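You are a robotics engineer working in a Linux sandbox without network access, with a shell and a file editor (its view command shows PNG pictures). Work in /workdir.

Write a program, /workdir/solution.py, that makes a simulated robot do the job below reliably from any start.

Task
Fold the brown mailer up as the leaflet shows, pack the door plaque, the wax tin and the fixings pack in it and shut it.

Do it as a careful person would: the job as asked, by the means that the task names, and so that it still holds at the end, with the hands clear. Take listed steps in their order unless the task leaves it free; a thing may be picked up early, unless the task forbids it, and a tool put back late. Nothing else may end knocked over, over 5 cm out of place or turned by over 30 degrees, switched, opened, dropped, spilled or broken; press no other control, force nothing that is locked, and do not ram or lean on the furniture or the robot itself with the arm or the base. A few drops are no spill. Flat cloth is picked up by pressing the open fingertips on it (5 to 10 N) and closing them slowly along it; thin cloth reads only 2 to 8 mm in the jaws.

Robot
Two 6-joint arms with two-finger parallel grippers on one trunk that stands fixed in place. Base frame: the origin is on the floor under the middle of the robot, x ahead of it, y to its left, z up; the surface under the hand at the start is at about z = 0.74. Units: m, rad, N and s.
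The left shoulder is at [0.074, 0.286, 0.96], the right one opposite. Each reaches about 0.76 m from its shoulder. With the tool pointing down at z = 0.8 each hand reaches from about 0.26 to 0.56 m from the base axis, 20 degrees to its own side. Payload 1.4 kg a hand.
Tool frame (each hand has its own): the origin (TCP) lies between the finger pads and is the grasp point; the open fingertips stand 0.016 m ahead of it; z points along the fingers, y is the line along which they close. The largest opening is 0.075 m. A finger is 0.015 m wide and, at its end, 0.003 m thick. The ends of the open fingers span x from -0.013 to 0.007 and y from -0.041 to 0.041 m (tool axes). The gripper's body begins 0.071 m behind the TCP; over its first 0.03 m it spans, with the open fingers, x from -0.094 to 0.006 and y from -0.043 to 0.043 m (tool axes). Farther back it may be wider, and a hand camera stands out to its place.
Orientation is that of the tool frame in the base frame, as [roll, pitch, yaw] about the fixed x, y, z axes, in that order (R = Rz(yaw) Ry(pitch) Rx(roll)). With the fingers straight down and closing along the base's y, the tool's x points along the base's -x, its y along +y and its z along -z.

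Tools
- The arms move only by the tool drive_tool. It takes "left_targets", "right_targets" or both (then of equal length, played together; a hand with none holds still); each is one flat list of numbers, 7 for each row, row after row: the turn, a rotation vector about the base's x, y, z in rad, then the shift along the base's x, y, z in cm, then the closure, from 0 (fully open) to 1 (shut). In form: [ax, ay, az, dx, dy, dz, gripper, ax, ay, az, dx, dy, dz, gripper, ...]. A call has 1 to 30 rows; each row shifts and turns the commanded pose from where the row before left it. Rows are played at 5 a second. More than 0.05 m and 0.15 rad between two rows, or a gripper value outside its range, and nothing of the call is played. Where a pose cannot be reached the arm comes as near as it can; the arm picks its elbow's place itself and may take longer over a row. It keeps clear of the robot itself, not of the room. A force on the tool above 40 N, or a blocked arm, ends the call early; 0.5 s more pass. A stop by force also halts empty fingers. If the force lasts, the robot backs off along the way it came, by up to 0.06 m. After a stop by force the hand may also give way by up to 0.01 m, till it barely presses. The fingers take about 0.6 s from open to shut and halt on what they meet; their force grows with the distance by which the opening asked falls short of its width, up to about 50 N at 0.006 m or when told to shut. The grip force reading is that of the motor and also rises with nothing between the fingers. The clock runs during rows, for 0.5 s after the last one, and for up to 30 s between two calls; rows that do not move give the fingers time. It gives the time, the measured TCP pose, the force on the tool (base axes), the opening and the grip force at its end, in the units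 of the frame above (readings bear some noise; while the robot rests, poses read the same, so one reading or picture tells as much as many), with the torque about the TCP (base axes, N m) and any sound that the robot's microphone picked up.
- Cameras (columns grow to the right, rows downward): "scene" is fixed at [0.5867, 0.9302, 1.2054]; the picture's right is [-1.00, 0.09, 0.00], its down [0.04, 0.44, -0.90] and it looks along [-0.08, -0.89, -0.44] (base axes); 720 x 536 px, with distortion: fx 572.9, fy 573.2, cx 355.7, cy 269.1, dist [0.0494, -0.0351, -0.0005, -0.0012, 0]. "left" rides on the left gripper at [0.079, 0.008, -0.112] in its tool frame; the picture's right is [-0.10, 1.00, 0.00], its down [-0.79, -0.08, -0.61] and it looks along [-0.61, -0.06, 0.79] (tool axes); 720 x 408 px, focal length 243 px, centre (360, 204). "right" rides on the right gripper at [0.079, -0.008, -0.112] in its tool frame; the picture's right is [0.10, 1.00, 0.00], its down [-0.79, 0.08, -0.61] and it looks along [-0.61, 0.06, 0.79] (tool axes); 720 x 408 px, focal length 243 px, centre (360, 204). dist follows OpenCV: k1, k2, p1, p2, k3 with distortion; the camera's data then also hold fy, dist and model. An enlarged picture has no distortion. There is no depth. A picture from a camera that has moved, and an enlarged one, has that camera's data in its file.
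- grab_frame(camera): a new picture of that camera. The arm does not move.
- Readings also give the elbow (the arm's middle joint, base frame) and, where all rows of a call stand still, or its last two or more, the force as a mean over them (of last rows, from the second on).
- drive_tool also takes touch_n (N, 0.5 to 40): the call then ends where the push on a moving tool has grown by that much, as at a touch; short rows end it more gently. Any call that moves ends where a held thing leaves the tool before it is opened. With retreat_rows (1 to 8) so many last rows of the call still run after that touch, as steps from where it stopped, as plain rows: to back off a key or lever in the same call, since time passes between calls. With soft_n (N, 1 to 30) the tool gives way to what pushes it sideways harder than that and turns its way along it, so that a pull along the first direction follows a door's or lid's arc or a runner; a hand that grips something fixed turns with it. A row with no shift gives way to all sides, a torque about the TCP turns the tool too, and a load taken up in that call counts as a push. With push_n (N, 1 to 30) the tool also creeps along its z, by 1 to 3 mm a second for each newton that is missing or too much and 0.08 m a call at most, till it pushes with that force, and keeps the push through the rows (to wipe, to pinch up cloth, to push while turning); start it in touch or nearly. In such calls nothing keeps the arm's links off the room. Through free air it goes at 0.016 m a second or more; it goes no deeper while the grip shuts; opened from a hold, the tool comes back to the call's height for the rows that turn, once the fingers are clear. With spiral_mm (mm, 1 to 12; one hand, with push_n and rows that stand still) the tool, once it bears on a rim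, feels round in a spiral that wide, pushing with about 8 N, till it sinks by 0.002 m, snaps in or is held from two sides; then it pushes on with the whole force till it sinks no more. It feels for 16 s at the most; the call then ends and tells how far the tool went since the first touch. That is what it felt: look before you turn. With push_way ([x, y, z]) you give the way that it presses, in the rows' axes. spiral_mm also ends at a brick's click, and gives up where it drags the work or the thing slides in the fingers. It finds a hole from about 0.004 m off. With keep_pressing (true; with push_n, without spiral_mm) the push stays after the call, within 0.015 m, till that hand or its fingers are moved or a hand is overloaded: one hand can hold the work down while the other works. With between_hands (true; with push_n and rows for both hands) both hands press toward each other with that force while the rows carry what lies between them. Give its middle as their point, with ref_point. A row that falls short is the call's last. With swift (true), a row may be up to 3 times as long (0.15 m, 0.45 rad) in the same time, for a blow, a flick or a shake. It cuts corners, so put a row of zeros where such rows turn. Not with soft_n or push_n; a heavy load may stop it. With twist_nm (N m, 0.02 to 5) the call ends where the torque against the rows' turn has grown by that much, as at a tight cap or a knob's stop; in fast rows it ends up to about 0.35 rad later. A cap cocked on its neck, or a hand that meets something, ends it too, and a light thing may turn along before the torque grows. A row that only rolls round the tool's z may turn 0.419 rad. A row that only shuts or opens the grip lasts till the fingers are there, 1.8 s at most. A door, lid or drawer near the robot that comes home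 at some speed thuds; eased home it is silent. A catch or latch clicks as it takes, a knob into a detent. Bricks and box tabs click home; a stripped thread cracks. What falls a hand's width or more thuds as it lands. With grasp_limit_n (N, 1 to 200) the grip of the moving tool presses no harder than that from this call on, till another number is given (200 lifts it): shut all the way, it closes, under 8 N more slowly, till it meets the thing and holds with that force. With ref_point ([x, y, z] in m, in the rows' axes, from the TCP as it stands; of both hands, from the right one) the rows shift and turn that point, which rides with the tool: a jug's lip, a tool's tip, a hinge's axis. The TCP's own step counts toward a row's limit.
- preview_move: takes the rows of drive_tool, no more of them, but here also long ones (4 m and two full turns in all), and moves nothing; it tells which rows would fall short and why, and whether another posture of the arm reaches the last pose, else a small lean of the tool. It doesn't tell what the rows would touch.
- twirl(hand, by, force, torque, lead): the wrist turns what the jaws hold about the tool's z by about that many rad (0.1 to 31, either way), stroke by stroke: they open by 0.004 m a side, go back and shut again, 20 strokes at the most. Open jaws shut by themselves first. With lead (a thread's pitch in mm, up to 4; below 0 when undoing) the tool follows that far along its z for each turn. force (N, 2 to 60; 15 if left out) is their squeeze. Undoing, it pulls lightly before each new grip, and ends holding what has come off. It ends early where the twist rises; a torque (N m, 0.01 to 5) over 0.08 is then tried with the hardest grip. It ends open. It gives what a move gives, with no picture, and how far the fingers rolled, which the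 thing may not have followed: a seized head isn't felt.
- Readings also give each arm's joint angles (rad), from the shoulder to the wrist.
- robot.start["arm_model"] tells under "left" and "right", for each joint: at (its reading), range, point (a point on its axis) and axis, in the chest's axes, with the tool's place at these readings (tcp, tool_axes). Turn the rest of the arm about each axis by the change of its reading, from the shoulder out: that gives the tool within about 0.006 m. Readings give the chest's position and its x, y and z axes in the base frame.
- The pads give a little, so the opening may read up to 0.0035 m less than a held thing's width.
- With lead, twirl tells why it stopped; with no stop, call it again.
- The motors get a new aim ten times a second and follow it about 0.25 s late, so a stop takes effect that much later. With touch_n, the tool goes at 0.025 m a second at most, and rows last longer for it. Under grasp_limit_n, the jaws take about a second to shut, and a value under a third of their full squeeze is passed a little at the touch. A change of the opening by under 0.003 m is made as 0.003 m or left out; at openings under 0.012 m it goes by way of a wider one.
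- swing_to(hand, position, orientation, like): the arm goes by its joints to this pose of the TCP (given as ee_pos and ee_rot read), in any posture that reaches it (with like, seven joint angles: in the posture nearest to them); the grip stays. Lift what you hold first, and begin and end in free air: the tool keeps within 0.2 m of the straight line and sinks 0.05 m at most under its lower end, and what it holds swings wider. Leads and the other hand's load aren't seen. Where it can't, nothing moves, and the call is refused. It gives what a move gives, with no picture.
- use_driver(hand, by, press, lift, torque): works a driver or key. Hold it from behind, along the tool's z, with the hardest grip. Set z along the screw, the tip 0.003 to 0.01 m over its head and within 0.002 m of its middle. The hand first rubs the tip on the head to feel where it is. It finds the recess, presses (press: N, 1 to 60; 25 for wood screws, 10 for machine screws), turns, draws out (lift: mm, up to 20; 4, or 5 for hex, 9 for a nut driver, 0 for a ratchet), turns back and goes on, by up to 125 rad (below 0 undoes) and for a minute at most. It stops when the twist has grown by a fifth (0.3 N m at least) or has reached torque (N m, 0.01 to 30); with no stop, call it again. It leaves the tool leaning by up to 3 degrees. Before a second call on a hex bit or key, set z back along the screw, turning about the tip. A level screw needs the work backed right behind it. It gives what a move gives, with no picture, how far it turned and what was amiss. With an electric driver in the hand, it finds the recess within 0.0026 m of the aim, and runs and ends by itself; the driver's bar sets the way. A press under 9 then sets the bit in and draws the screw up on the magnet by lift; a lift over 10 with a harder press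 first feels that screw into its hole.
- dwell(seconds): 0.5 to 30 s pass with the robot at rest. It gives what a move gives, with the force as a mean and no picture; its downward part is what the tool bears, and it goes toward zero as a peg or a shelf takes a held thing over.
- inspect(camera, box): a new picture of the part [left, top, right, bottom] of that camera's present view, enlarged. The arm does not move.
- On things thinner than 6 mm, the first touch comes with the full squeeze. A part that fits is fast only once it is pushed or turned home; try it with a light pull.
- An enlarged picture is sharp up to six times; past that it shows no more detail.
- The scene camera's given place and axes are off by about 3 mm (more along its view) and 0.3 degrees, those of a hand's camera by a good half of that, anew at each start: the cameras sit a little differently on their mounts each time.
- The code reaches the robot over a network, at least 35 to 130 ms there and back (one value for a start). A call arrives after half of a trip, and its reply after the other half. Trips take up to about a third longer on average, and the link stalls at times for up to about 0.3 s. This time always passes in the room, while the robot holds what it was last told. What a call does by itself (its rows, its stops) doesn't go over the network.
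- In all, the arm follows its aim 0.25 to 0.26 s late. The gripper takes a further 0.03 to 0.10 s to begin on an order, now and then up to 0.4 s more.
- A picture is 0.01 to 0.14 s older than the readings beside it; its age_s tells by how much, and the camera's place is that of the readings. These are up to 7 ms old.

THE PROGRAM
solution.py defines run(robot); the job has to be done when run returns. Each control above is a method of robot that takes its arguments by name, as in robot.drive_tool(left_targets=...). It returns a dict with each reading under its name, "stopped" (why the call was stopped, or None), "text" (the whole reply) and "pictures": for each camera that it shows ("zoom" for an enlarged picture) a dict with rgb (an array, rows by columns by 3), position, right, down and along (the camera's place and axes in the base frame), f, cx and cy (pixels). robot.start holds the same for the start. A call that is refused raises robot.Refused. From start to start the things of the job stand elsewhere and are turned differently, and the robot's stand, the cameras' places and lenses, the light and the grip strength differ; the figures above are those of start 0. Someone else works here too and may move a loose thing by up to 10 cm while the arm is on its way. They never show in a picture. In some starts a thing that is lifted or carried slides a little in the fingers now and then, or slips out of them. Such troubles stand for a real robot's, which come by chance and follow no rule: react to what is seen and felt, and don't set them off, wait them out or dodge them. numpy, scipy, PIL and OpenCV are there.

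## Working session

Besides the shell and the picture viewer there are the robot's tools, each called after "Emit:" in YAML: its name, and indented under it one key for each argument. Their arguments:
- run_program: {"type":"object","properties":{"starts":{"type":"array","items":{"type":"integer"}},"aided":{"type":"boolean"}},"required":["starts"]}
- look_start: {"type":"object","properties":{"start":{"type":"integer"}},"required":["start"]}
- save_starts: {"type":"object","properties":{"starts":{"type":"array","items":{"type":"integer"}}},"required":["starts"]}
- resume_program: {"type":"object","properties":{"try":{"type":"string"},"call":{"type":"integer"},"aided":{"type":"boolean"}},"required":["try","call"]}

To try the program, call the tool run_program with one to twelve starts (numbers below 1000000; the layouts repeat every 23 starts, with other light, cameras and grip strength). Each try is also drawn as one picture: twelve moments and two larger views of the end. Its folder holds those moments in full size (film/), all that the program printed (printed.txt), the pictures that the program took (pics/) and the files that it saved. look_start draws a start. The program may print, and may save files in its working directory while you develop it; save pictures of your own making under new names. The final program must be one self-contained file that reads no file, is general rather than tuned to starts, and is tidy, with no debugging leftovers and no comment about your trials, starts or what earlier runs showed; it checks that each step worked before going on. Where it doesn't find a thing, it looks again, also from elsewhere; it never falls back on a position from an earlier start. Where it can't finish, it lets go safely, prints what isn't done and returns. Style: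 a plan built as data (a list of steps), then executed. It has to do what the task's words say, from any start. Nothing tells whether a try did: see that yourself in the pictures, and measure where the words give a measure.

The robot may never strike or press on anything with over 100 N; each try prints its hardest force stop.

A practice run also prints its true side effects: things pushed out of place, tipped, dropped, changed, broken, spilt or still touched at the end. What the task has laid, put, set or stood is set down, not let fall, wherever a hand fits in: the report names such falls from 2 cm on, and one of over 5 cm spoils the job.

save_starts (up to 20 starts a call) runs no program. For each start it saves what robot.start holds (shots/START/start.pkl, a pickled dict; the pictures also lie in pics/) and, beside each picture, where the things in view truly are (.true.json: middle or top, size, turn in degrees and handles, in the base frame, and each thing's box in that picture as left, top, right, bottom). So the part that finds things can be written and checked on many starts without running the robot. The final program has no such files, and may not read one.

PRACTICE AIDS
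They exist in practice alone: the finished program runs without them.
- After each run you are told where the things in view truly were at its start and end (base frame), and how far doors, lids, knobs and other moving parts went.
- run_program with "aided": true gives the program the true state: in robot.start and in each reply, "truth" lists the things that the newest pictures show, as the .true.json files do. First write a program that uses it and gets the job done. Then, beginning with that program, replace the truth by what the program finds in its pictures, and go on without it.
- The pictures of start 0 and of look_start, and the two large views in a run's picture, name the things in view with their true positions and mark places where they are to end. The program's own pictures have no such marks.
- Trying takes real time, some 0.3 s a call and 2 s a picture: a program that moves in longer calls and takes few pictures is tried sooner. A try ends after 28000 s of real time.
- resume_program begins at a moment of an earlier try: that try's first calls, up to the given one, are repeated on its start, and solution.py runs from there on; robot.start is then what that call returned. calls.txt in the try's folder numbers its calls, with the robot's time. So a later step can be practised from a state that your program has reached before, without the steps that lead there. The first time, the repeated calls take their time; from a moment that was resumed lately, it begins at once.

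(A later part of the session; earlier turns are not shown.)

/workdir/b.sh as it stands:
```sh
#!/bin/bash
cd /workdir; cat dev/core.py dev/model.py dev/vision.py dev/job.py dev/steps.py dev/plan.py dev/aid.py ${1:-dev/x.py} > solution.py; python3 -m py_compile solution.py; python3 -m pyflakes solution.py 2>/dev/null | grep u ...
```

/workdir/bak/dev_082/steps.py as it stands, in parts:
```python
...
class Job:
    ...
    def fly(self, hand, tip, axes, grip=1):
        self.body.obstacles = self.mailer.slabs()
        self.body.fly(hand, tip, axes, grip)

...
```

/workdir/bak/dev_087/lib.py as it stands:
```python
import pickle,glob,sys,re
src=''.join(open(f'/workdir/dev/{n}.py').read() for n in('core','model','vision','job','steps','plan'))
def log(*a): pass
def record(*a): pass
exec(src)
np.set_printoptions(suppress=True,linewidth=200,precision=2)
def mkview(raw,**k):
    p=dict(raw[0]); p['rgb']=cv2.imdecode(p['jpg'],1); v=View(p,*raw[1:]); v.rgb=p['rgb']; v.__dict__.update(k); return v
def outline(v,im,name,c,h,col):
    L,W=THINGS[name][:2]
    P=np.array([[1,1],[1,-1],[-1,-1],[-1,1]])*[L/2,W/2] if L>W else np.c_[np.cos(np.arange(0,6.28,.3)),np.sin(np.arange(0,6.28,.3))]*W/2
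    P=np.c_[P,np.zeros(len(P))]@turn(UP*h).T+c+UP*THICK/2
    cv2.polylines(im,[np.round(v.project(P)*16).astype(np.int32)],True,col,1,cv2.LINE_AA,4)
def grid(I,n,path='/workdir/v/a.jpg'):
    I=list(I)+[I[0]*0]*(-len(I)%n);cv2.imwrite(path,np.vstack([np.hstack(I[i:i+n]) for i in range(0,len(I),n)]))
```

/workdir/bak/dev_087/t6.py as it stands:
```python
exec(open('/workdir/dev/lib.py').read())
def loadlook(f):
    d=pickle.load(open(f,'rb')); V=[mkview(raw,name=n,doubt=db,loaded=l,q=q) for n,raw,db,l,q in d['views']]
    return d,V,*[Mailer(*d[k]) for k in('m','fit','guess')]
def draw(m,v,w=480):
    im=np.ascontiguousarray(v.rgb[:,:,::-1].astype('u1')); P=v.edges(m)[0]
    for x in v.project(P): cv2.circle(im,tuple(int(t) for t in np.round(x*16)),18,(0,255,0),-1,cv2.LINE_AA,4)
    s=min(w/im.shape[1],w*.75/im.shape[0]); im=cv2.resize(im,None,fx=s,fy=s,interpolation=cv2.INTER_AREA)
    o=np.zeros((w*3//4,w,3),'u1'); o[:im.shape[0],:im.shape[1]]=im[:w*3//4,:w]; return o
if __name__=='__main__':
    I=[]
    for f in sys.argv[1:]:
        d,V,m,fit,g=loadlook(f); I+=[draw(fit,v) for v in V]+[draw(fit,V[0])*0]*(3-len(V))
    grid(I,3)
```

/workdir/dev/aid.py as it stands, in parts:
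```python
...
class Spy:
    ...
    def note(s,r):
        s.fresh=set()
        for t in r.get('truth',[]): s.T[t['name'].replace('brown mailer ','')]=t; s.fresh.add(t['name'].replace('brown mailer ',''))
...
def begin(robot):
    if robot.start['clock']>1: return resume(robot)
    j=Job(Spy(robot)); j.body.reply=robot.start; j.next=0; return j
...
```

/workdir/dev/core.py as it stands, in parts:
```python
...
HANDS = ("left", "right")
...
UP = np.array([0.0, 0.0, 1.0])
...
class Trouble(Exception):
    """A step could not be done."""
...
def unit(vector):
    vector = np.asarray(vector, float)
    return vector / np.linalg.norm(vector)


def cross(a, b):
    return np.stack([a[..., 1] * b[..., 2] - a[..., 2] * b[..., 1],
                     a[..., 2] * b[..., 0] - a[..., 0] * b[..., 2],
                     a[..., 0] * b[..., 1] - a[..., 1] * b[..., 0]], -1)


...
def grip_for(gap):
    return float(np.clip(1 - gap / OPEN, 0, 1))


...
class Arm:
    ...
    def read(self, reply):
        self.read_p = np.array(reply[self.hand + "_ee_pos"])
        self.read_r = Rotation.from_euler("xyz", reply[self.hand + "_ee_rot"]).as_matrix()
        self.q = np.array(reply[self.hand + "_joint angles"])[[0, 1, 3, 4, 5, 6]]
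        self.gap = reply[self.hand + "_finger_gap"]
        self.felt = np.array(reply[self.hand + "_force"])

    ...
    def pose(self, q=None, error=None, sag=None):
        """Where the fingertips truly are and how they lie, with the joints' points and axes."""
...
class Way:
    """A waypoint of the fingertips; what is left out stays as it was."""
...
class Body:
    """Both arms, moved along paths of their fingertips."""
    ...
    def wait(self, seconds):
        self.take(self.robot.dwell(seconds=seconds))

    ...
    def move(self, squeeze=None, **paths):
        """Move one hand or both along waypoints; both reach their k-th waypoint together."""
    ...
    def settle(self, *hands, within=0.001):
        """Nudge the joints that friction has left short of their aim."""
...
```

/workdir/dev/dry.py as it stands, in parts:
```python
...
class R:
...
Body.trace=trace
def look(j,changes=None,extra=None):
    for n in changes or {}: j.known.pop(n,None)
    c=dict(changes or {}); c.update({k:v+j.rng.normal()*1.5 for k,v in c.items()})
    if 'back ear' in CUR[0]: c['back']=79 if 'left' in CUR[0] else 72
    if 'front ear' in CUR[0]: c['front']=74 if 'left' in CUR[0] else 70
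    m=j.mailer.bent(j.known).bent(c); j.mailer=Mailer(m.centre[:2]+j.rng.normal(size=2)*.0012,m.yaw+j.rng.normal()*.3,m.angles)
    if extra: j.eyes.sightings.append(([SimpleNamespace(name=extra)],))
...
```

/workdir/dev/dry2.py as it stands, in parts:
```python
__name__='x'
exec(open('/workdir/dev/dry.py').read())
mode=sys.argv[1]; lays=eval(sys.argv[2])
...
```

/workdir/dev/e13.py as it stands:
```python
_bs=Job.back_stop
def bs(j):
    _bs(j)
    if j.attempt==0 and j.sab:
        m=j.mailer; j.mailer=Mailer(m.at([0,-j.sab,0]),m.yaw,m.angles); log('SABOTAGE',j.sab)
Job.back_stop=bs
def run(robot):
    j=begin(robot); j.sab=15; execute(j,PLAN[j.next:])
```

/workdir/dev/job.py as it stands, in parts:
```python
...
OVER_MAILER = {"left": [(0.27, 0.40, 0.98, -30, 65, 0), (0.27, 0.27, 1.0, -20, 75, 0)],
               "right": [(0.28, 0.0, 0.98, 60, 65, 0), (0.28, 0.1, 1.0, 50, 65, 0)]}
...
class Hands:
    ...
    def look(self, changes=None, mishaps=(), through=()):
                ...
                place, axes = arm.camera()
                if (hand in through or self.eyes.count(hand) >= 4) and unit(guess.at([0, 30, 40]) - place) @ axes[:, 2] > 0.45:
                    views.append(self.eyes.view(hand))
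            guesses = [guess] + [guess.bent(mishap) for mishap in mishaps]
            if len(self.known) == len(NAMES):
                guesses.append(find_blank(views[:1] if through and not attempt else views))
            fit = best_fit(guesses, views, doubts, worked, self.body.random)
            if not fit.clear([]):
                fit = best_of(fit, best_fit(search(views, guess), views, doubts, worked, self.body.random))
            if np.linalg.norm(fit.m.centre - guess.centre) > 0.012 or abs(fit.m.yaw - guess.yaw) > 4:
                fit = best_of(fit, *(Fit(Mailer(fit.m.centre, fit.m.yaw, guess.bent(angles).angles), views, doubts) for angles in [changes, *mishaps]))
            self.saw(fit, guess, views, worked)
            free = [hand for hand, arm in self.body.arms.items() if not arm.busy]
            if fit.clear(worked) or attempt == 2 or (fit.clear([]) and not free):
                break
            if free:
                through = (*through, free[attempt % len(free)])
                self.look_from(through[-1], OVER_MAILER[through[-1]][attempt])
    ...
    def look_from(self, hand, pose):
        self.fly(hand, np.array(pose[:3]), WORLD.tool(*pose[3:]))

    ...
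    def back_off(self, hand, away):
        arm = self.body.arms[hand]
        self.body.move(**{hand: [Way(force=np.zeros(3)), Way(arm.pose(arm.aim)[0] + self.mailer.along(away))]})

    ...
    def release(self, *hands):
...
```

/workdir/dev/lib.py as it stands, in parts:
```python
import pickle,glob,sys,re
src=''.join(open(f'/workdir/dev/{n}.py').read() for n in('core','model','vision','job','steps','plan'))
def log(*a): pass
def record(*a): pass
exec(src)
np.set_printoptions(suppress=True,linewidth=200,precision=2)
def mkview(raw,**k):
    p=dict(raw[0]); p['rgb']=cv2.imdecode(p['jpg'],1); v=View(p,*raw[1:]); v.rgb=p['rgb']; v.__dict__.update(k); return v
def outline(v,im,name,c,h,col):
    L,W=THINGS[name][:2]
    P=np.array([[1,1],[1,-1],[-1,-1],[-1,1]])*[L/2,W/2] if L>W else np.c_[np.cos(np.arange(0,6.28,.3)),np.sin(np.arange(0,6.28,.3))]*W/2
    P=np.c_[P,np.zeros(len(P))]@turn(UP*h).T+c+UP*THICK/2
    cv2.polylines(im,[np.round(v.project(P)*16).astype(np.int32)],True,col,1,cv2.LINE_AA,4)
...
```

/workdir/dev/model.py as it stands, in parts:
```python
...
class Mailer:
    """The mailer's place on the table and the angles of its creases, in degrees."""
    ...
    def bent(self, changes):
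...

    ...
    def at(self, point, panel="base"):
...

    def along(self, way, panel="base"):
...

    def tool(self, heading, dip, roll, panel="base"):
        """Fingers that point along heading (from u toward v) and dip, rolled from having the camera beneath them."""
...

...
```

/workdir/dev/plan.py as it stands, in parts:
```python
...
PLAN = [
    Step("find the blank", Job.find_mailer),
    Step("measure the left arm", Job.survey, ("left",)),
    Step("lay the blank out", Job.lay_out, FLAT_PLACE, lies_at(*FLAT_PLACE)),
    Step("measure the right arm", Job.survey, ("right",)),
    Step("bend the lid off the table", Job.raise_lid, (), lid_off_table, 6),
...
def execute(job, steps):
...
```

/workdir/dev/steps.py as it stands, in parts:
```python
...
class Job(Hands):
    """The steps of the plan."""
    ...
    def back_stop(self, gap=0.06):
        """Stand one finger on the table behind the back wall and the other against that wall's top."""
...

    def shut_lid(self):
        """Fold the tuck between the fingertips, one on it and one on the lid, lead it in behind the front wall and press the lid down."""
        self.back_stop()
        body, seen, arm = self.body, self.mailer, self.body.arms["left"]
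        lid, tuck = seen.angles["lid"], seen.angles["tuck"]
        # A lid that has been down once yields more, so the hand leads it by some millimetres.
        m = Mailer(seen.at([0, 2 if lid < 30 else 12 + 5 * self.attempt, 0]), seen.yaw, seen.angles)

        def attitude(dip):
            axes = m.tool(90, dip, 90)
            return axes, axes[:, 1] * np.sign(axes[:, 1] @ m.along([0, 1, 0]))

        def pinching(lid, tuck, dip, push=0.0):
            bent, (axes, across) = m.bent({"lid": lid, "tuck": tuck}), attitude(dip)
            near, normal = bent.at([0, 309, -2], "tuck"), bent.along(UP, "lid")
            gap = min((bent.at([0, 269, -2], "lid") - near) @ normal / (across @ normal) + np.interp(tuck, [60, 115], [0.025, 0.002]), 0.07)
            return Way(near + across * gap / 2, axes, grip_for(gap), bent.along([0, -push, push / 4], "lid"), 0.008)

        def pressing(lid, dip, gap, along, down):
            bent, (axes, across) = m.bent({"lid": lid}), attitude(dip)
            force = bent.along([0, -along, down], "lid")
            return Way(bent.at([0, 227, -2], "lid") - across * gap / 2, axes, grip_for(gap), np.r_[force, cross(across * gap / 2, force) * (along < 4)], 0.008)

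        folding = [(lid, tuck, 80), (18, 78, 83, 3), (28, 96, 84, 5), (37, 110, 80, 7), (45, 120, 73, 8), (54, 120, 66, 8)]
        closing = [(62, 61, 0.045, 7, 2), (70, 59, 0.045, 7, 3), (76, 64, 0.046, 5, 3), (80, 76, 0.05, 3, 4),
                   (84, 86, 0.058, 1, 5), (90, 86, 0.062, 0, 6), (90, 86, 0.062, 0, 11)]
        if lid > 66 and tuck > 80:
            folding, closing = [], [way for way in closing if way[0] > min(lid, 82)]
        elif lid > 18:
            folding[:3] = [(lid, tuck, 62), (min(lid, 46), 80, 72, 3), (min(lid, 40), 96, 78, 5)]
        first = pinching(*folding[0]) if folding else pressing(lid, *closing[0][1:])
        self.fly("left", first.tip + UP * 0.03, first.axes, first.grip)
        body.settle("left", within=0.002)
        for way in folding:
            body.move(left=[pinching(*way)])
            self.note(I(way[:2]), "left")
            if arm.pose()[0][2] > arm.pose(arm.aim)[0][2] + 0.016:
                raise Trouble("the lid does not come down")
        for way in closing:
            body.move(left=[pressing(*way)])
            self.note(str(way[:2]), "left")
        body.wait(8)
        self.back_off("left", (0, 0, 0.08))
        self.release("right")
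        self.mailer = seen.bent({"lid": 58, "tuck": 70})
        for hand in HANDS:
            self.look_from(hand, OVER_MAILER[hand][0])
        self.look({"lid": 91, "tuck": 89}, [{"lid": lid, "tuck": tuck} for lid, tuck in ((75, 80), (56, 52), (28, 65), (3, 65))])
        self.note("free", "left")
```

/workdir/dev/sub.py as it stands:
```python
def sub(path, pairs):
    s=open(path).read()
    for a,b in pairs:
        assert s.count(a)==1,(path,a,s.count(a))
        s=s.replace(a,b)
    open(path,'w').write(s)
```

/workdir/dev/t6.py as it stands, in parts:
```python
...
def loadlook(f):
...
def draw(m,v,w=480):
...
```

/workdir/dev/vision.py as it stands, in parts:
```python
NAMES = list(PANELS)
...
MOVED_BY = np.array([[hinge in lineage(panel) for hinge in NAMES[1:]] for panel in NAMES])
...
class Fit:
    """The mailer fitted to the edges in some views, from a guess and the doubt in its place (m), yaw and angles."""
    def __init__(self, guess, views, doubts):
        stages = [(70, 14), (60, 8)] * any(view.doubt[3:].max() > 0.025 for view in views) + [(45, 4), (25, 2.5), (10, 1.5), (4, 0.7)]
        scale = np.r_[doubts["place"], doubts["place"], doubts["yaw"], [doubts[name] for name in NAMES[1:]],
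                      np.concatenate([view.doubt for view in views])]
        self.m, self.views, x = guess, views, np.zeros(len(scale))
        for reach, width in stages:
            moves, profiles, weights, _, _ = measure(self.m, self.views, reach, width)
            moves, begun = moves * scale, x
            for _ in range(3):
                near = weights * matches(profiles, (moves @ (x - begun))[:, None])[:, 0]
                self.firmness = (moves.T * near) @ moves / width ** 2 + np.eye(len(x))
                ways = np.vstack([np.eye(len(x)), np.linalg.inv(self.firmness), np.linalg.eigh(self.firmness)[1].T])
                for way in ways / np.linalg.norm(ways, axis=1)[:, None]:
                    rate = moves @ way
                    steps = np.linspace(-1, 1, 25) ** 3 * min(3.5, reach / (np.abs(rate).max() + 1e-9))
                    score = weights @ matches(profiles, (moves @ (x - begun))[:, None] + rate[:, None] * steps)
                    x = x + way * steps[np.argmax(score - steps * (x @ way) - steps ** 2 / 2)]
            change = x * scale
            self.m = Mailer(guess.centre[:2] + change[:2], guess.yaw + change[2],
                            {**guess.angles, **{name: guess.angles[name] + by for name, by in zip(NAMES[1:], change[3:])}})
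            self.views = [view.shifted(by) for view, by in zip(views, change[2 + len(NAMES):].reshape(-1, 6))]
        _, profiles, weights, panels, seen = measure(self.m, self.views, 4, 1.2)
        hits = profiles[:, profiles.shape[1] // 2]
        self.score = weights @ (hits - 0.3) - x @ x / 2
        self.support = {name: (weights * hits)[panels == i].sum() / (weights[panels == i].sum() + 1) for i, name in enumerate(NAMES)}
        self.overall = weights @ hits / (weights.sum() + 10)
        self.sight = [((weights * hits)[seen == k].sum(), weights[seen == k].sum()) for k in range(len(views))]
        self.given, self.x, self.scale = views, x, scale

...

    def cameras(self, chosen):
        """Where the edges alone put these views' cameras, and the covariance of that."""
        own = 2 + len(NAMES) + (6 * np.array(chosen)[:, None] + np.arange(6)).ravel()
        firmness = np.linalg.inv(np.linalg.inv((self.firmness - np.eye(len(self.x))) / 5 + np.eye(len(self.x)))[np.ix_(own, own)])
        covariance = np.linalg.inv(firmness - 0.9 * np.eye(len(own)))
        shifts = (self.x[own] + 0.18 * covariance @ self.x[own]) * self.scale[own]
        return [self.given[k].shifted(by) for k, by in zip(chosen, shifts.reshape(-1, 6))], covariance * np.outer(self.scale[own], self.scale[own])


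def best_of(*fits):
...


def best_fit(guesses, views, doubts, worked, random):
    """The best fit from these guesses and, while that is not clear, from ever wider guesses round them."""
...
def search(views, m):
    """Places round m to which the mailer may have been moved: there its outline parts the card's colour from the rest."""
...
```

Emit:
resume_program:
  try: "087_start59"
  call: 570
  aided: true

```text
start 59: the program ran to its end; ended at 1248 s after 146 calls; force stops 0; side effects: none; picture: runs/089_start59/film.png
truly, at the start (base frame, m): brown mailer middle [0.406, 0.168, 0.741], turned -61.0 degrees; door plaque middle [0.515, -0.184, 0.765], turned 91.0 degrees; brown mailer inside top [0.41, 0.17, 0.743], turned -61.0 degrees; wax tin middle [0.435, -0.181, 0.765], turned 88.0 degrees; fixings pack middle [0.355, -0.178, 0.765], turned 83.0 degrees; brown mailer front wall middle [0.316, 0.119, 0.741], turned to 0.0 degrees (shut 90.0, open 0.0); brown mailer left front ear middle [0.252, 0.238, 0.741], turned to -0.0 degrees (shut 90.0, open 0.0); brown mailer right front ear middle [0.382, 0.001, 0.741], turned to -0.0 degrees (shut 90.0, open 0.0); brown mailer left outer wall middle [0.336, 0.295, 0.741], turned to 0.0 degrees (shut 90.0, open 0.0); brown mailer right outer wall middle [0.476, 0.041, 0.741], turned to 0.0 degrees (shut 90.0, open 0.0); brown mailer left wall top middle [0.317, 0.33, 0.741], turned to 0.0 degrees (shut 90.0, open 0.0); brown mailer back wall middle [0.497, 0.218, 0.741], turned to -0.0 degrees (shut 90.0, open 0.0); brown mailer right wall top middle [0.495, 0.006, 0.741], turned to 0.0 degrees (shut 90.0, open 0.0); brown mailer left inner wall middle [0.298, 0.365, 0.741],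 turned to 0.0 degrees (shut 90.0, open 0.0); brown mailer left back ear middle [0.43, 0.335, 0.741], turned to 0.0 degrees (shut 90.0, open 0.0); brown mailer right back ear middle [0.56, 0.098, 0.741], turned to 0.0 degrees (shut 90.0, open 0.0)
truly, at the end (base frame, m): brown mailer middle [0.395, 0.146, 0.741], turned -95.0 degrees; door plaque middle [0.403, 0.205, 0.751], turned -7.0 degrees; brown mailer inside top [0.399, 0.146, 0.743], turned -95.0 degrees; wax tin middle [0.401, 0.139, 0.751], turned 82.0 degrees; fixings pack middle [0.392, 0.082, 0.751], turned -6.0 degrees; order board middle [0.435, -0.181, 0.748], turned 88.0 degrees; brown mailer left lid wing middle [0.399, 0.242, 0.827], turned to 92.1 degrees (shut 90.0, open 0.0); brown mailer left wall top middle [0.404, 0.251, 0.815], turned to 81.9 degrees (shut 90.0, open 0.0); brown mailer left front ear middle [0.369, 0.254, 0.776], turned to 89.6 degrees (shut 90.0, open 0.0); brown mailer right wall top middle [0.386, 0.041, 0.815], turned to 82.1 degrees (shut 90.0, open 0.0); brown mailer right lid wing middle [0.382, 0.05, 0.827], turned to 90.1 degrees (shut 90.0, open 0.0); brown mailer left outer wall middle [0.405, 0.254, 0.778], turned to 89.7 degrees (shut 90.0, open 0.0); brown mailer left inner wall middle [0.404, 0.247, 0.779], turned to 97.5 degrees (shut 90.0, open 0.0); brown mailer right outer wall middle [0.386, 0.038, 0.778], turned to 89.7 degrees (shut 90.0, open 0.0); brown mailer right inner wall middle [0.387, 0.045, 0.779], turned to 97.3 degrees (shut 90.0, open 0.0); brown mailer right back ear middle [0.422, 0.038, 0.776], turned to 89.6 degrees (shut 90.0, open 0.0)
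truly, parts that move: brown mailer front wall turns from 90 (shut) to 0 (open) degrees: 0 at the start, 0 to 91.1 on the way, 91 at the end; brown mailer left front ear turns from 90 (shut) to 0 (open) degrees: -0 at the start, -0 to 89.6 on the way, 89.6 at the end; brown mailer right front ear turns from 90 (shut) to 0 (open) degrees: -0 at the start, -0 to 89.6 on the way, 89.6 at the end; brown mailer left outer wall turns from 90 (shut) to 0 (open) degrees: 0 at the start, 0 to 89.7 on the way, 89.7 at the end; brown mailer right outer wall turns from 90 (shut) to 0 (open) degrees: 0 at the start, 0 to 89.7 on the way, 89.7 at the end; brown mailer left wall top turns from 90 (shut) to 0 (open) degrees: 0 at the start, 0 to 81.9 on the way, 81.9 at the end; brown mailer back wall turns from 90 (shut) to 0 (open) degrees: -0 at the start, -0 to 91.1 on the way, 91 at the end; brown mailer right wall top turns from 90 (shut) to 0 (open) degrees: 0 at the start, 0 to 82.1 on the way, 82.1 at the end
Not done: shut the lid; take the hands clear
```

```bash
cd /workdir && cut -c1-140 runs/089_start59/log.txt | sed 's/R[WTI]=[0-9]*//g; s/L[WTI]=[0-9]*//g; s/front=9. //; s/back=9. //' | head -60
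```

```text
FROM 087_start59/state570.pkl
== shut the lid 
   see#578 0.69 s143/190 l94/149 r61/85  err [-3,-1] 0.1 
#578 t1024 free R[6,77,20] e[3,1,-5] F[3,-1,11] gap58.8/0N | lid=-6  | 382,144,-96.1  
SABOTAGE 15
#583 t1035 [-6,64] L[-1,63,230] e[-2,-2,0] F[2,1,2] gap61.7/0N | lid=-5 tuck=71   | 382,144,-96.0  
#584 t1037 [18,78] L[1,5,194] e[0,3,-5] F[0,3,2] gap58.6/0N | lid=16 tuck=81   | 382,144,-96.0  
#585 t1039 [28,96] L[1,-14,164] e[0,1,-7] F[0,1,3] gap55.6/1N | lid=28 tuck=93   | 382,144,-96.0  
#586 t1040 [37,110] L[0,-26,144] e[-1,-1,-5] F[0,-1,4] gap49.4/2N | lid=41 tuck=95   | 382,144,-96.0  
#587 t1041 [45,120] L[0,-35,130] e[-1,-1,-4] F[1,-2,5] gap44.3/3N | lid=50 tuck=99   | 385,143,-96.0  
#588 t1042 [54,120] L[0,-42,117] e[-1,0,-4] F[0,-1,4] gap44.2/3N | lid=58 tuck=99   | 385,143,-96.0  
#589 t1043 (62, 61) L[0,-47,103] e[0,0,-3] F[0,-2,4] gap44.1/2N | lid=66 tuck=96   | 385,143,-96.0  
#590 t1044 (70, 59) L[0,-50,94] e[0,2,0] F[-1,-3,5] gap44.3/3N | lid=70 tuck=94   | 385,143,-96.0  
#591 t1046 (76, 64) L[-1,-54,87] e[0,2,-1] F[-1,-3,2] gap45.8/1N | lid=77 tuck=79   | 385,143,-95.0  
#592 t1047 (80, 76) L[0,-56,84] e[1,6,-1] F[-1,0,2] gap48.8/0N | lid=79 tuck=61   | 385,143,-95.0  
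#593 t1048 (84, 86) L[0,-61,79] e[1,6,-4] F[-1,0,2] gap57.8/1N | lid=84 tuck=61   | 385,143,-95.0  
#594 t1049 (90, 86) L[2,-63,75] e[3,4,1] F[0,1,10] gap61.0/0N | lid=87 tuck=52   | 382,143,-95.0  
#595 t1050 (90, 86) L[1,-64,73] e[2,3,-1] F[0,0,14] gap61.0/1N | lid=87 tuck=48   | 382,143,-95.0  
   see#605 0.67 s186/238 l55/111 r70/107 lid=55~0.67 tuck=51~0.58 err [-2,-1] 0.0 RW+3
#605 t1071 free L[-244,-139,239] e[1,-4,0] F[0,-1,0] | lid=56 tuck=49   | 382,143,-95.3  
== shut the lid 1
   see#613 0.69 s189/237 l56/111 r18/23  err [-2,-1] 0.0 
#613 t1084 free R[7,76,21] e[4,0,-5] F[4,-2,10] gap59.7/0N | lid=56   | 382,143,-95.3  
#617 t1092 [55,51] L[0,-42,149] e[-1,-2,0] F[-1,0,2] gap61.2/0N | lid=56 tuck=54   | 382,143,-95.0  
#618 t1093 [46,80] L[0,-28,142] e[-2,-8,-7] F[-1,-3,1] gap64.4/1N | lid=56 tuck=70   | 384,143,-95.0  
#619 t1094 [40,96] L[-1,-25,137] e[-2,-17,-12] F[0,-5,1] gap58.2/1N | lid=55 tuck=83   | 384,143,-95.0  
#620 t1096 [37,110] L[-1,-26,130] e[-2,-26,-16] F[1,-6,2] gap49.1/2N | lid=57 tuck=92   | 384,143,-95.0  
#621 t1097 [45,120] L[-1,-35,110] e[-2,-30,-21] F[1,-5,2] gap46.5/3N | lid=67 tuck=95   | 384,143,-95.0  
#622 t1098 [54,120] L[-1,-42,97] e[-3,-28,-20] F[1,-6,3] gap46.5/3N | lid=74 tuck=89   | 385,143,-95.0  
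#623 t1099 (62, 61) L[0,-47,85] e[-3,-26,-19] F[2,-6,3] gap46.5/3N | lid=79 tuck=85   | 386,144,-95.0  
#624 t1100 (70, 59) L[-1,-49,79] e[-3,-23,-13] F[2,-11,12] gap46.5/2N | lid=82 tuck=81   | 386,144,-95.0  
#625 t1101 (76, 64) L[-2,-49,78] e[-4,-19,-7] F[0,-9,8] gap46.5/2N | lid=82 tuck=81   | 386,144,-95.0  
#626 t1102 (80, 76) L[-2,-47,74] e[-5,-13,-8] F[-1,-4,2] gap49.7/0N | lid=85 tuck=68   | 386,144,-95.0  
#627 t1104 (84, 86) L[0,-46,76] e[-2,-6,-5] F[-1,-2,2] gap58.6/0N | lid=86 tuck=59   | 386,144,-95.0  
#628 t1106 (90, 86) L[1,-48,74] e[-1,-5,3] F[2,-1,13] gap61.4/0N | lid=87 tuck=50   | 386,144,-95.0  
#629 t1106 (90, 86) L[1,-48,74] e[-1,-6,3] F[1,-2,16] gap61.5/0N | lid=87 tuck=48   | 386,144,-95.0  
   see#639 0.67 s186/236 l55/110 r65/101 lid=55~0.68 tuck=54~0.57 err [-1,-1] -0.2 
#639 t1127 free L[-245,-139,238] e[0,-2,0] F[0,2,0] | lid=56 tuck=52   | 385,144,-95.0  
== shut the lid 2
   see#647 0.68 s187/237 l55/111 r18/23  err [-1,-1] 0.2 
#647 t1138 free R[7,78,20] e[5,1,-6] F[5,-2,12] gap59.3/0N | lid=56   | 385,144,-95.3  
#652 t1147 [55,54] L[-1,-37,146] e[-3,-3,-1] F[0,-1,1] gap62.9/0N | lid=58 tuck=57   | 387,144,-95.0  
#653 t1148 [46,80] L[-1,-28,140] e[-3,-12,-8] F[-1,-3,0] gap63.1/1N | lid=58 tuck=69   | 389,144,-95.0  
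#654 t1150 [40,96] L[-1,-26,135] e[-2,-22,-13] F[-1,-6,2] gap57.8/2N | lid=58 tuck=78   | 389,144,-95.0  
#655 t1151 [37,110] L[0,-28,130] e[-3,-31,-17] F[0,-6,2] gap50.4/2N | lid=59 tuck=85   | 389,145,-95.0  
#656 t1152 [45,120] L[0,-37,108] e[-3,-36,-23] F[1,-5,2] gap45.6/3N | lid=70 tuck=88   | 389,145,-95.0  
#657 t1154 [54,120] L[0,-42,94] e[-3,-34,-23] F[2,-6,3] gap45.6/3N | lid=78 tuck=85   | 389,145,-95.0  
#658 t1155 (62, 61) L[0,-47,83] e[-4,-31,-20] F[2,-7,5] gap45.6/3N | lid=82 tuck=81   | 391,145,-96.0  
#659 t1156 (70, 59) L[0,-49,80] e[-3,-27,-11] F[4,-12,16] gap45.5/3N | lid=83 tuck=77   | 391,145,-96.0  
#660 t1157 (76, 64) L[-1,-49,79] e[-4,-23,-6] F[1,-12,12] gap45.5/2N | lid=83 tuck=77   | 391,145,-96.0  
#661 t1158 (80, 76) L[-2,-48,75] e[-4,-17,-8] F[-1,-5,4] gap48.6/1N | lid=85 tuck=67   | 391,145,-95.0  
#662 t1159 (84, 86) L[2,-43,76] e[-1,-7,-5] F[-1,-2,3] gap57.6/0N | lid=86 tuck=58   | 391,145,-95.0  
#663 t1160 (90, 86) L[2,-45,74] e[-1,-7,3] F[1,-2,13] gap60.5/0N | lid=87 tuck=51   | 391,145,-95.0  
#664 t1161 (90, 86) L[2,-46,74] e[-1,-7,3] F[0,-2,16] gap60.5/0N | lid=87 tuck=48   | 391,145,-95.0  
   see#674 0.67 s186/238 l56/110 r66/100 lid=55~0.69 tuck=54~0.59 err [-2,-1] -0.1 
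#674 t1182 free L[-243,-143,238] e[0,-2,0] F[0,1,0] | lid=56 tuck=52   | 390,145,-95.0  
== shut the lid 3
   see#682 0.69 s188/237 l54/110 r19/23  err [-2,-1] 0.2 
#682 t1193 free R[6,78,20] e[3,2,-6] F[3,2,13] gap58.9/0N | lid=56   | 390,145,-95.3  
#688 t1203 [55,54] L[0,-33,146] e[-3,-3,0] F[-1,-1,1] gap63.3/0N | lid=60 tuck=55   | 392,146,-95.0  
```

```bash
cd /workdir && cat > /tmp/ed4.py <<'E'
import sys,re; sys.path.insert(0,'dev')
from sub import sub
s=open('dev/steps.py').read()
a=s.index('    def shut_lid(self')
s=s[:a]+'''    def shut_lid(self):
        """Fold the tuck between the fingertips, one on it and one on the lid, lead it in behind the front wall and press the lid down."""
        self.back_stop()
        body, arm, m = self.body, self.body.arms["left"], self.mailer

        def attitude(dip):
            axes = m.tool(90, dip, 90)
            return axes, axes[:, 1] * np.sign(axes[:, 1] @ m.along([0, 1, 0]))

        def pinching(lid, tuck, dip, push=0.0):
            bent, (axes, across) = m.bent({"lid": lid, "tuck": tuck}), attitude(dip)
            near, normal = bent.at([0, 309, -2], "tuck"), bent.along(UP, "lid")
            gap = min((bent.at([0, 269, -2], "lid") - near) @ normal / (across @ normal) + np.interp(tuck, [60, 115], [0.025, 0.002]), 0.07)
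            return Way(near + across * gap / 2 + m.along([0, 0.002, 0]), axes, grip_for(gap), bent.along([0, -push, push / 4], "lid"), 0.008)

        def stroking(lid, tuck, reach, push=0.0, gap=0.07):
            near, (axes, across) = m.bent({"lid": lid, "tuck": tuck}).at([0, 269 + reach, -2], "tuck"), attitude(62)
            force = unit(m.at([0, 66, 73]) - near) * push
            return Way(near + across * gap / 2, axes, grip_for(gap), np.r_[force, cross(-across * gap / 2, force)], 0.006)

        def pressing(lid, dip, gap, along, down):
            bent, (axes, across) = m.bent({"lid": lid}), attitude(dip)
            force = bent.along([0, -along, down], "lid")
            return Way(bent.at([0, 226, -2], "lid") - across * gap / 2, axes, grip_for(gap), np.r_[force, cross(across * gap / 2, force) * (along < 4)], 0.008)

        lid, tuck = m.angles["lid"], m.angles["tuck"]
        folding = [pinching(*way) for way in ((lid, tuck, 80), (18, 78, 83, 3), (28, 96, 84, 5), (37, 110, 80, 7), (45, 120, 73, 8), (54, 120, 66, 8))]
        closing = [(62, 61, 0.045, 7, 2), (70, 59, 0.045, 7, 3), (76, 64, 0.046, 5, 3), (80, 76, 0.05, 3, 4),
                   (84, 86, 0.058, 1, 5), (90, 86, 0.062, 0, 6), (90, 86, 0.062, 0, 11)]
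        if lid > 66 and tuck > 80:
            folding, closing = [], [way for way in closing if way[0] > min(lid, 82)]
        elif lid > 25:
            # A lid that has been down before gives no support, so one finger alone strokes the tuck toward the hinge.
            folding = [stroking(*way) for way in ((lid, tuck, 58), (lid, 72, 54, 2), (52, 90, 49, 4), (50, 106, 45, 6), (50, 122, 42, 7), (56, 122, 42, 7, 0.055))]
        ways = folding + [pressing(*way) for way in closing]
        self.fly("left", ways[0].tip + UP * 0.03, ways[0].axes, ways[0].grip)
        body.settle("left", within=0.002)
        for k, way in enumerate(ways):
            body.move(left=[way])
            self.note(str(k), "left")
            if arm.pose()[0][2] > way.tip[2] + 0.02:
                raise Trouble("the lid does not come down")
        body.wait(8)
        self.back_off("left", (0, 0, 0.08))
        self.release("right")
        self.mailer = m.bent({"lid": 58, "tuck": 70})
        for hand in HANDS:
            self.look_from(hand, OVER_MAILER[hand][0])
        self.look({"lid": 91, "tuck": 89}, [{"lid": lid, "tuck": tuck} for lid, tuck in ((75, 80), (56, 52), (28, 65), (3, 65))])
        self.note("free", "left")
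'''
open('dev/steps.py','w').write(s)
sub('dev/dry.py',[('def look(j,changes=None,extra=None):','def look(j,changes=None,mishaps=(),through=()):\n    extra=through and through[0]')])
E
python3 /tmp/ed4.py; ./b.sh dev/e13.py; cat > /tmp/ll.sh <<'E'
d=$(ls -d /workdir/runs/* | tail -1); cut -c1-140 $d/log.txt | sed 's/R[WTI]=[0-9]*//g; s/L[WTI]=[0-9]*//g; s/front=9. //; s/back=9. //' | awk '/== shut the lid 1/{p=1} p' | head -${1:-20}
E
```

```text
(no output)
```

Emit:
resume_program:
  try: "087_start59"
  call: 570
  aided: true

```text
start 59: the program ran to its end; ended at 1170 s after 83 calls; force stops 0; side effects: none; picture: runs/090_start59/film.png
truly, at the start (base frame, m): brown mailer middle [0.406, 0.168, 0.741], turned -61.0 degrees; door plaque middle [0.515, -0.184, 0.765], turned 91.0 degrees; brown mailer inside top [0.41, 0.17, 0.743], turned -61.0 degrees; wax tin middle [0.435, -0.181, 0.765], turned 88.0 degrees; fixings pack middle [0.355, -0.178, 0.765], turned 83.0 degrees; brown mailer front wall middle [0.316, 0.119, 0.741], turned to 0.0 degrees (shut 90.0, open 0.0); brown mailer left front ear middle [0.252, 0.238, 0.741], turned to -0.0 degrees (shut 90.0, open 0.0); brown mailer right front ear middle [0.382, 0.001, 0.741], turned to -0.0 degrees (shut 90.0, open 0.0); brown mailer left outer wall middle [0.336, 0.295, 0.741], turned to 0.0 degrees (shut 90.0, open 0.0); brown mailer right outer wall middle [0.476, 0.041, 0.741], turned to 0.0 degrees (shut 90.0, open 0.0); brown mailer left wall top middle [0.317, 0.33, 0.741], turned to 0.0 degrees (shut 90.0, open 0.0); brown mailer back wall middle [0.497, 0.218, 0.741], turned to -0.0 degrees (shut 90.0, open 0.0); brown mailer right wall top middle [0.495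, 0.006, 0.741], turned to 0.0 degrees (shut 90.0, open 0.0); brown mailer left inner wall middle [0.298, 0.365, 0.741], turned to 0.0 degrees (shut 90.0, open 0.0); brown mailer left back ear middle [0.43, 0.335, 0.741], turned to 0.0 degrees (shut 90.0, open 0.0); brown mailer right back ear middle [0.56, 0.098, 0.741], turned to 0.0 degrees (shut 90.0, open 0.0)
truly, at the end (base frame, m): brown mailer middle [0.39, 0.155, 0.741], turned -97.0 degrees; order board middle [0.435, -0.181, 0.748], turned 88.0 degrees; brown mailer left wall top middle [0.403, 0.259, 0.815], turned to 81.8 degrees (shut 90.0, open 0.0); brown mailer left front ear middle [0.367, 0.264, 0.777], turned to 89.6 degrees (shut 90.0, open 0.0); brown mailer left outer wall middle [0.404, 0.262, 0.778], turned to 89.7 degrees (shut 90.0, open 0.0); brown mailer left inner wall middle [0.403, 0.255, 0.779], turned to 97.5 degrees (shut 90.0, open 0.0); brown mailer left lid wing middle [0.403, 0.25, 0.785], turned to 92.1 degrees (shut 90.0, open 0.0); brown mailer right wall top middle [0.376, 0.05, 0.815], turned to 82.1 degrees (shut 90.0, open 0.0); brown mailer right outer wall middle [0.375, 0.047, 0.778], turned to 89.7 degrees (shut 90.0, open 0.0); brown mailer right inner wall middle [0.376, 0.054, 0.779], turned to 97.3 degrees (shut 90.0, open 0.0); brown mailer front wall middle [0.323, 0.163, 0.778], turned to 89.3 degrees (shut 90.0, open 0.0); brown mailer lid middle [0.39, 0.155, 0.812], turned to 91.0 degrees (shut 90.0, open 0.0); brown mailer tuck flap middle [0.326, 0.163, 0.777], turned to 88.7 degrees (shut 90.0, open 0.0); brown mailer back wall middle [0.455, 0.146, 0.778], turned to 91.0 degrees (shut 90.0, open 0.0)
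truly, parts that move: brown mailer front wall turns from 90 (shut) to 0 (open) degrees: 0 at the start, 0 to 91.1 on the way, 89.3 at the end; brown mailer left front ear turns from 90 (shut) to 0 (open) degrees: -0 at the start, -0 to 89.6 on the way, 89.6 at the end; brown mailer right front ear turns from 90 (shut) to 0 (open) degrees: -0 at the start, -0 to 89.6 on the way, 89.6 at the end; brown mailer left outer wall turns from 90 (shut) to 0 (open) degrees: 0 at the start, 0 to 89.7 on the way, 89.7 at the end; brown mailer right outer wall turns from 90 (shut) to 0 (open) degrees: 0 at the start, 0 to 89.7 on the way, 89.7 at the end; brown mailer left wall top turns from 90 (shut) to 0 (open) degrees: 0 at the start, 0 to 81.8 on the way, 81.8 at the end; brown mailer back wall turns from 90 (shut) to 0 (open) degrees: -0 at the start, -0 to 91.1 on the way, 91 at the end; brown mailer right wall top turns from 90 (shut) to 0 (open) degrees: 0 at the start, 0 to 82.1 on the way, 82.1 at the end
Trouble while trying to shut the lid: the lid does not come down
The mailer is folded, packed and shut.
```

```bash
bash /tmp/ll.sh 36
```

```text
== shut the lid 1
   see#604 0.42 s130/256 r38/130  err [-1,-1] -0.0 LW-7
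   see#609 0.44 s139/256 l53/147 r35/100  err [-1,-2] 0.0 lid-36 tuck+10 RW-8 LW+15
   see#614 0.55 s125/217 l63/142 r82/122  err [1,-3] -0.2 lid-11 tuck+7 LW-5
   see#622 0.66 s217/274 l66/143 r16/22  err [-1,-2] -0.0 
#622 t1116 free R[7,81,20] e[2,2,-6] F[2,1,10] gap59.0/0N | lid=36  | 396,152,-98.2  
#626 t1124 0 L[2,-39,187] e[0,-2,-1] F[0,-1,1] gap69.9/0N | lid=36 tuck=62   | 396,152,-98.0  
#627 t1125 1 L[2,-33,179] e[-1,3,0] F[1,-1,2] gap70.1/0N | lid=36 tuck=71   | 400,152,-98.0  
#628 t1127 2 L[4,-31,141] e[2,12,8] F[-1,-2,2] gap70.1/0N | lid=45 tuck=97   | 402,151,-98.0  
#629 t1128 3 L[2,-12,143] e[3,16,10] F[-1,-4,1] gap70.2/1N | lid=40 tuck=114   | 402,149,-97.0  
#630 t1130 4 L[5,5,145] e[6,22,13] F[-1,-4,1] gap70.2/1N | lid=32 tuck=129   | 402,149,-97.0  
#631 t1131 5 L[7,1,135] e[7,28,18] F[-1,-1,1] gap56.2/8N | lid=29 tuck=129   | 402,149,-97.0  
   !#632 stopped in row 2 (left hand): the held thing left the tool; the commanded pose is now the measured one
#633 t1133 6 L[6,-17,116] e[7,18,11] F[0,0,3] gap44.6/2N | lid=49 tuck=130   | 402,149,-97.0  
#634 t1134 7 L[6,-24,103] e[7,16,10] F[1,-2,4] gap44.6/2N | lid=58 tuck=128   | 402,149,-97.0  
#635 t1135 8 L[5,-27,97] e[6,18,11] F[0,-2,3] gap44.7/3N | lid=63 tuck=126   | 402,149,-97.0  
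#636 t1136 9 L[5,-35,89] e[6,16,5] F[0,-1,3] gap49.4/3N | lid=71 tuck=115   | 403,149,-97.0  
#637 t1138 10 L[5,-42,81] e[5,11,-1] F[0,0,2] gap58.1/1N | lid=80 tuck=98   | 400,150,-97.0  
#638 t1139 11 L[6,-44,68] e[3,1,-5] F[0,1,7] gap61.2/0N | front=89 lid=91 tuck=89   | 390,155,-97.0  
#639 t1139 12 L[5,-46,68] e[2,-1,-5] F[1,1,10] gap61.2/1N | front=89 lid=91 tuck=89   | 390,155,-97.0  
   see#649 0.63 s154/206 l52/107 r66/106 lid=91~0.70 tuck=86~0.58 err [-4,-4] 0.3 
#649 t1161 free L[-225,-153,237] e[2,-2,-1] F[0,0,0] | front=89 lid=91 tuck=89   | 390,155,-97.7  
SAVED 649
== take the hands clear 
SAVED 653
```

```bash
cd /workdir; cut -c1-140 runs/090_start59/log.txt | sed 's/R[WTI]=[0-9]*//g; s/L[WTI]=[0-9]*//g; s/front=9. //; s/back=9. //' | head -20; python3 dev/t6.py runs/090_start59/look0604.pkl runs/090_start59/look0614.pkl
```

```text
FROM 087_start59/state570.pkl
== shut the lid 
   see#579 0.69 s145/191 l96/150 r60/87  err [-2,-1] 0.2 
#579 t1025 free R[6,77,20] e[3,2,-6] F[2,0,10] gap58.9/0N | lid=-6  | 382,144,-96.1  
SABOTAGE 15
#586 t1038 0 L[-1,63,232] e[-1,-3,1] F[1,2,1] gap61.7/0N | lid=-5 tuck=70   | 382,144,-96.0  
#587 t1041 1 L[1,5,194] e[0,3,-4] F[0,3,2] gap58.6/0N | lid=15 tuck=82   | 382,144,-96.0  
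#588 t1043 2 L[2,-12,168] e[1,3,-2] F[0,1,5] gap56.0/2N | lid=25 tuck=92   | 382,144,-96.0  
#589 t1044 3 L[1,-24,144] e[0,0,-5] F[0,-1,4] gap48.4/2N | lid=40 tuck=98   | 382,144,-96.0  
#590 t1046 4 L[0,-33,130] e[0,1,-4] F[0,-1,5] gap44.9/2N | lid=50 tuck=101   | 385,143,-96.0  
#591 t1047 5 L[0,-40,116] e[0,2,-4] F[1,-2,3] gap44.9/3N | lid=57 tuck=101   | 386,143,-96.0  
#592 t1048 6 L[0,-43,112] e[0,6,7] F[0,-3,7] gap44.9/2N | lid=60 tuck=101   | 386,143,-95.0  
#593 t1049 7 L[-2,-43,109] e[0,11,15] F[0,-8,15] gap45.6/6N | lid=59 tuck=103   | 386,142,-95.0  
#594 t1050 8 L[-2,-42,110] e[0,17,23] F[-1,-10,14] gap45.6/7N | lid=60 tuck=102   | 386,142,-95.0  
TROUBLE the lid does not come down
== shut the lid 1
   see#604 0.42 s130/256 r38/130  err [-1,-1] -0.0 LW-7
   see#609 0.44 s139/256 l53/147 r35/100  err [-1,-2] 0.0 lid-36 tuck+10 RW-8 LW+15
   see#614 0.55 s125/217 l63/142 r82/122  err [1,-3] -0.2 lid-11 tuck+7 LW-5
   see#622 0.66 s217/274 l66/143 r16/22  err [-1,-2] -0.0 
```

View /workdir/v/a.jpg

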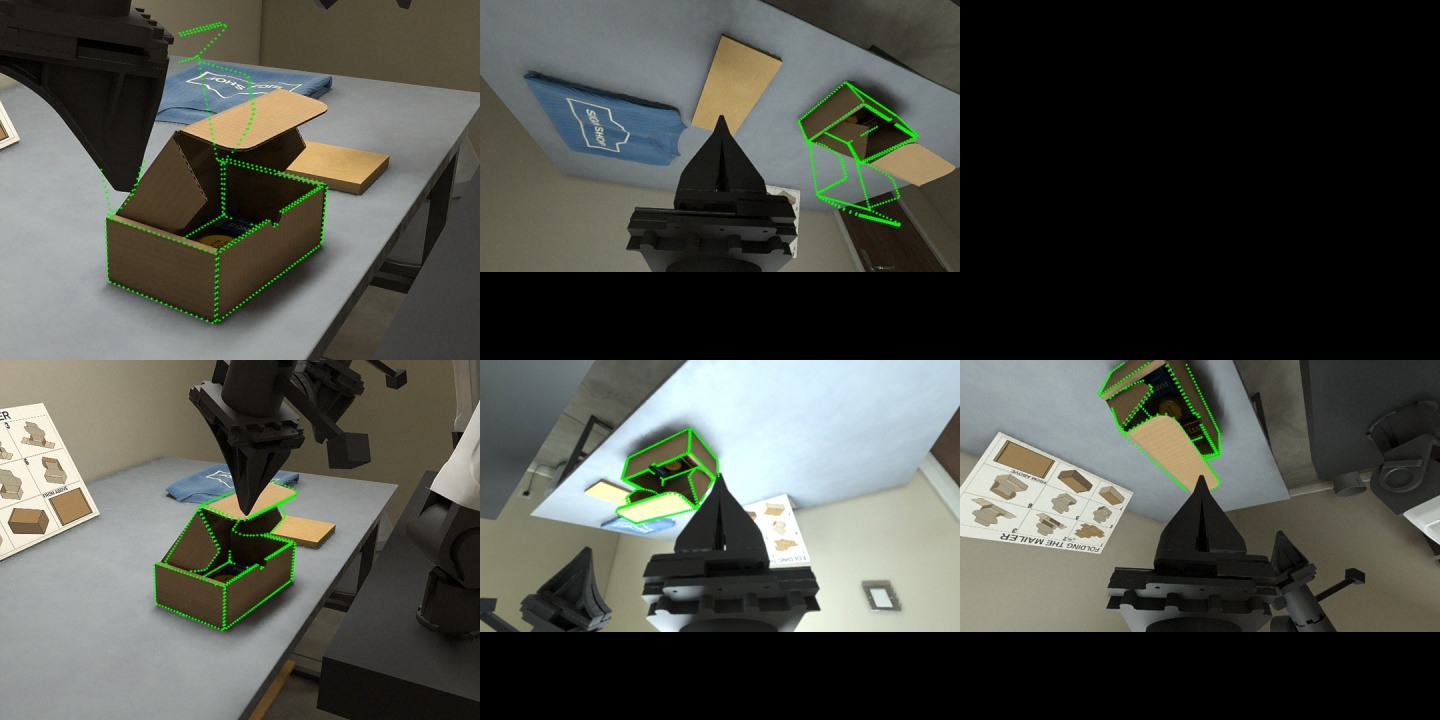

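```bash
cd /workdir && cat > /tmp/ed5.py <<'E'
import sys,re; sys.path.insert(0,'dev')
from sub import sub
sub('dev/vision.py',[
('''        self.overall = weights @ hits / (weights.sum() + 10)
''','''        self.misfit = dict(zip(NAMES[1:], (weights * (0.5 - hits)) @ MOVED_BY[panels]))
        self.overall = weights @ hits / (weights.sum() + 10)
'''),
('''    def cameras(self, chosen):
''','''    def refoldings(self, hinges):
        """Guesses with other angles at that one of these creases beyond which the fit is worst."""
        return [self.m.bent({hinge: self.m.angles[hinge] + by}) for hinge in sorted(hinges, key=self.misfit.get)[-1:] for by in (-45, -22, 22, 45, 68)]

    def cameras(self, chosen):
''')])
sub('dev/job.py',[
('''                fit = best_of(fit, best_fit(search(views, guess), views, doubts, worked, self.body.random))
''','''                guesses = search(views, guess) + fit.refoldings(name for name in NAMES[1:] if name not in self.known)
                fit = best_of(fit, best_fit(guesses, views, doubts, worked, self.body.random))
''')])
sub('dev/steps.py',[
('''            self.note(str(k), "left")
''','''            self.note(str(k), "left")
            self.mailer = m.bent({"lid": max(lid, 60 * k / len(ways))})
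'''),
('''        self.mailer = m.bent({"lid": 58, "tuck": 70})
''',''),
('(52, 90, 49, 4), (50, 106, 45, 6), (50, 122, 42, 7), (56, 122, 42, 7, 0.055))','(52, 90, 49, 3), (50, 105, 45, 4), (50, 118, 42, 4), (56, 118, 42, 5, 0.055))'),
])
E
python3 /tmp/ed5.py; cat > /tmp/t9.py <<'E'
__name__='x'
exec(open('/workdir/dev/t6.py').read())
rng=np.random.default_rng(1)
for f in ['runs/090_start59/look0604.pkl','runs/090_start59/look0609.pkl']:
    d,V,m,fit,g=loadlook(f)
    doubts={n:0.7 if n in d['known'] else 8 if n in d['worked'] else 2.5 if n in('lid','tuck') else 5 for n in NAMES}; doubts.update(place=.008,yaw=2.5)
    a=Fit(g,V,doubts); r=best_fit(a.refoldings(n for n in NAMES[1:] if n not in d['known']),V,doubts,[],rng)
    print(a.overall,r.overall,r.m.angles['lid'],r.m.angles['tuck'])
E
python3 /tmp/t9.py; sed -i 's/j.sab=15/j.sab=17/' dev/e13.py; cat > dev/e14.py <<'E'
_mv=Body.move
def run(robot):
    j=begin(robot)
    _pl=Job.shut_lid
    def bs(j):
        _bs(j)
        if j.attempt==0:
            m=j.mailer; j.mailer=Mailer(m.at([0,-15,0]),m.yaw,m.angles); j.mailer.centre[2]+=.005; log('SABOTAGE')
    _bs=Job.back_stop; Job.back_stop=bs
    execute(j,PLAN[j.next:])
E
./b.sh dev/e14.py; grep SAVED runs/089_start59/log.txt; grep -n "" runs/089_start59/calls.txt | sed -n '1,3p'
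```

```text
0.40554098738018446 0.515172636456224 -7.122028653325717 84.13618427291263
0.35419296335168177 0.6076771821972137 31.225436038463176 65.98622919431403
1:1 3.3 s drive_tool
2:2 4.1 s swing_to
3:3 6.5 s drive_tool
```

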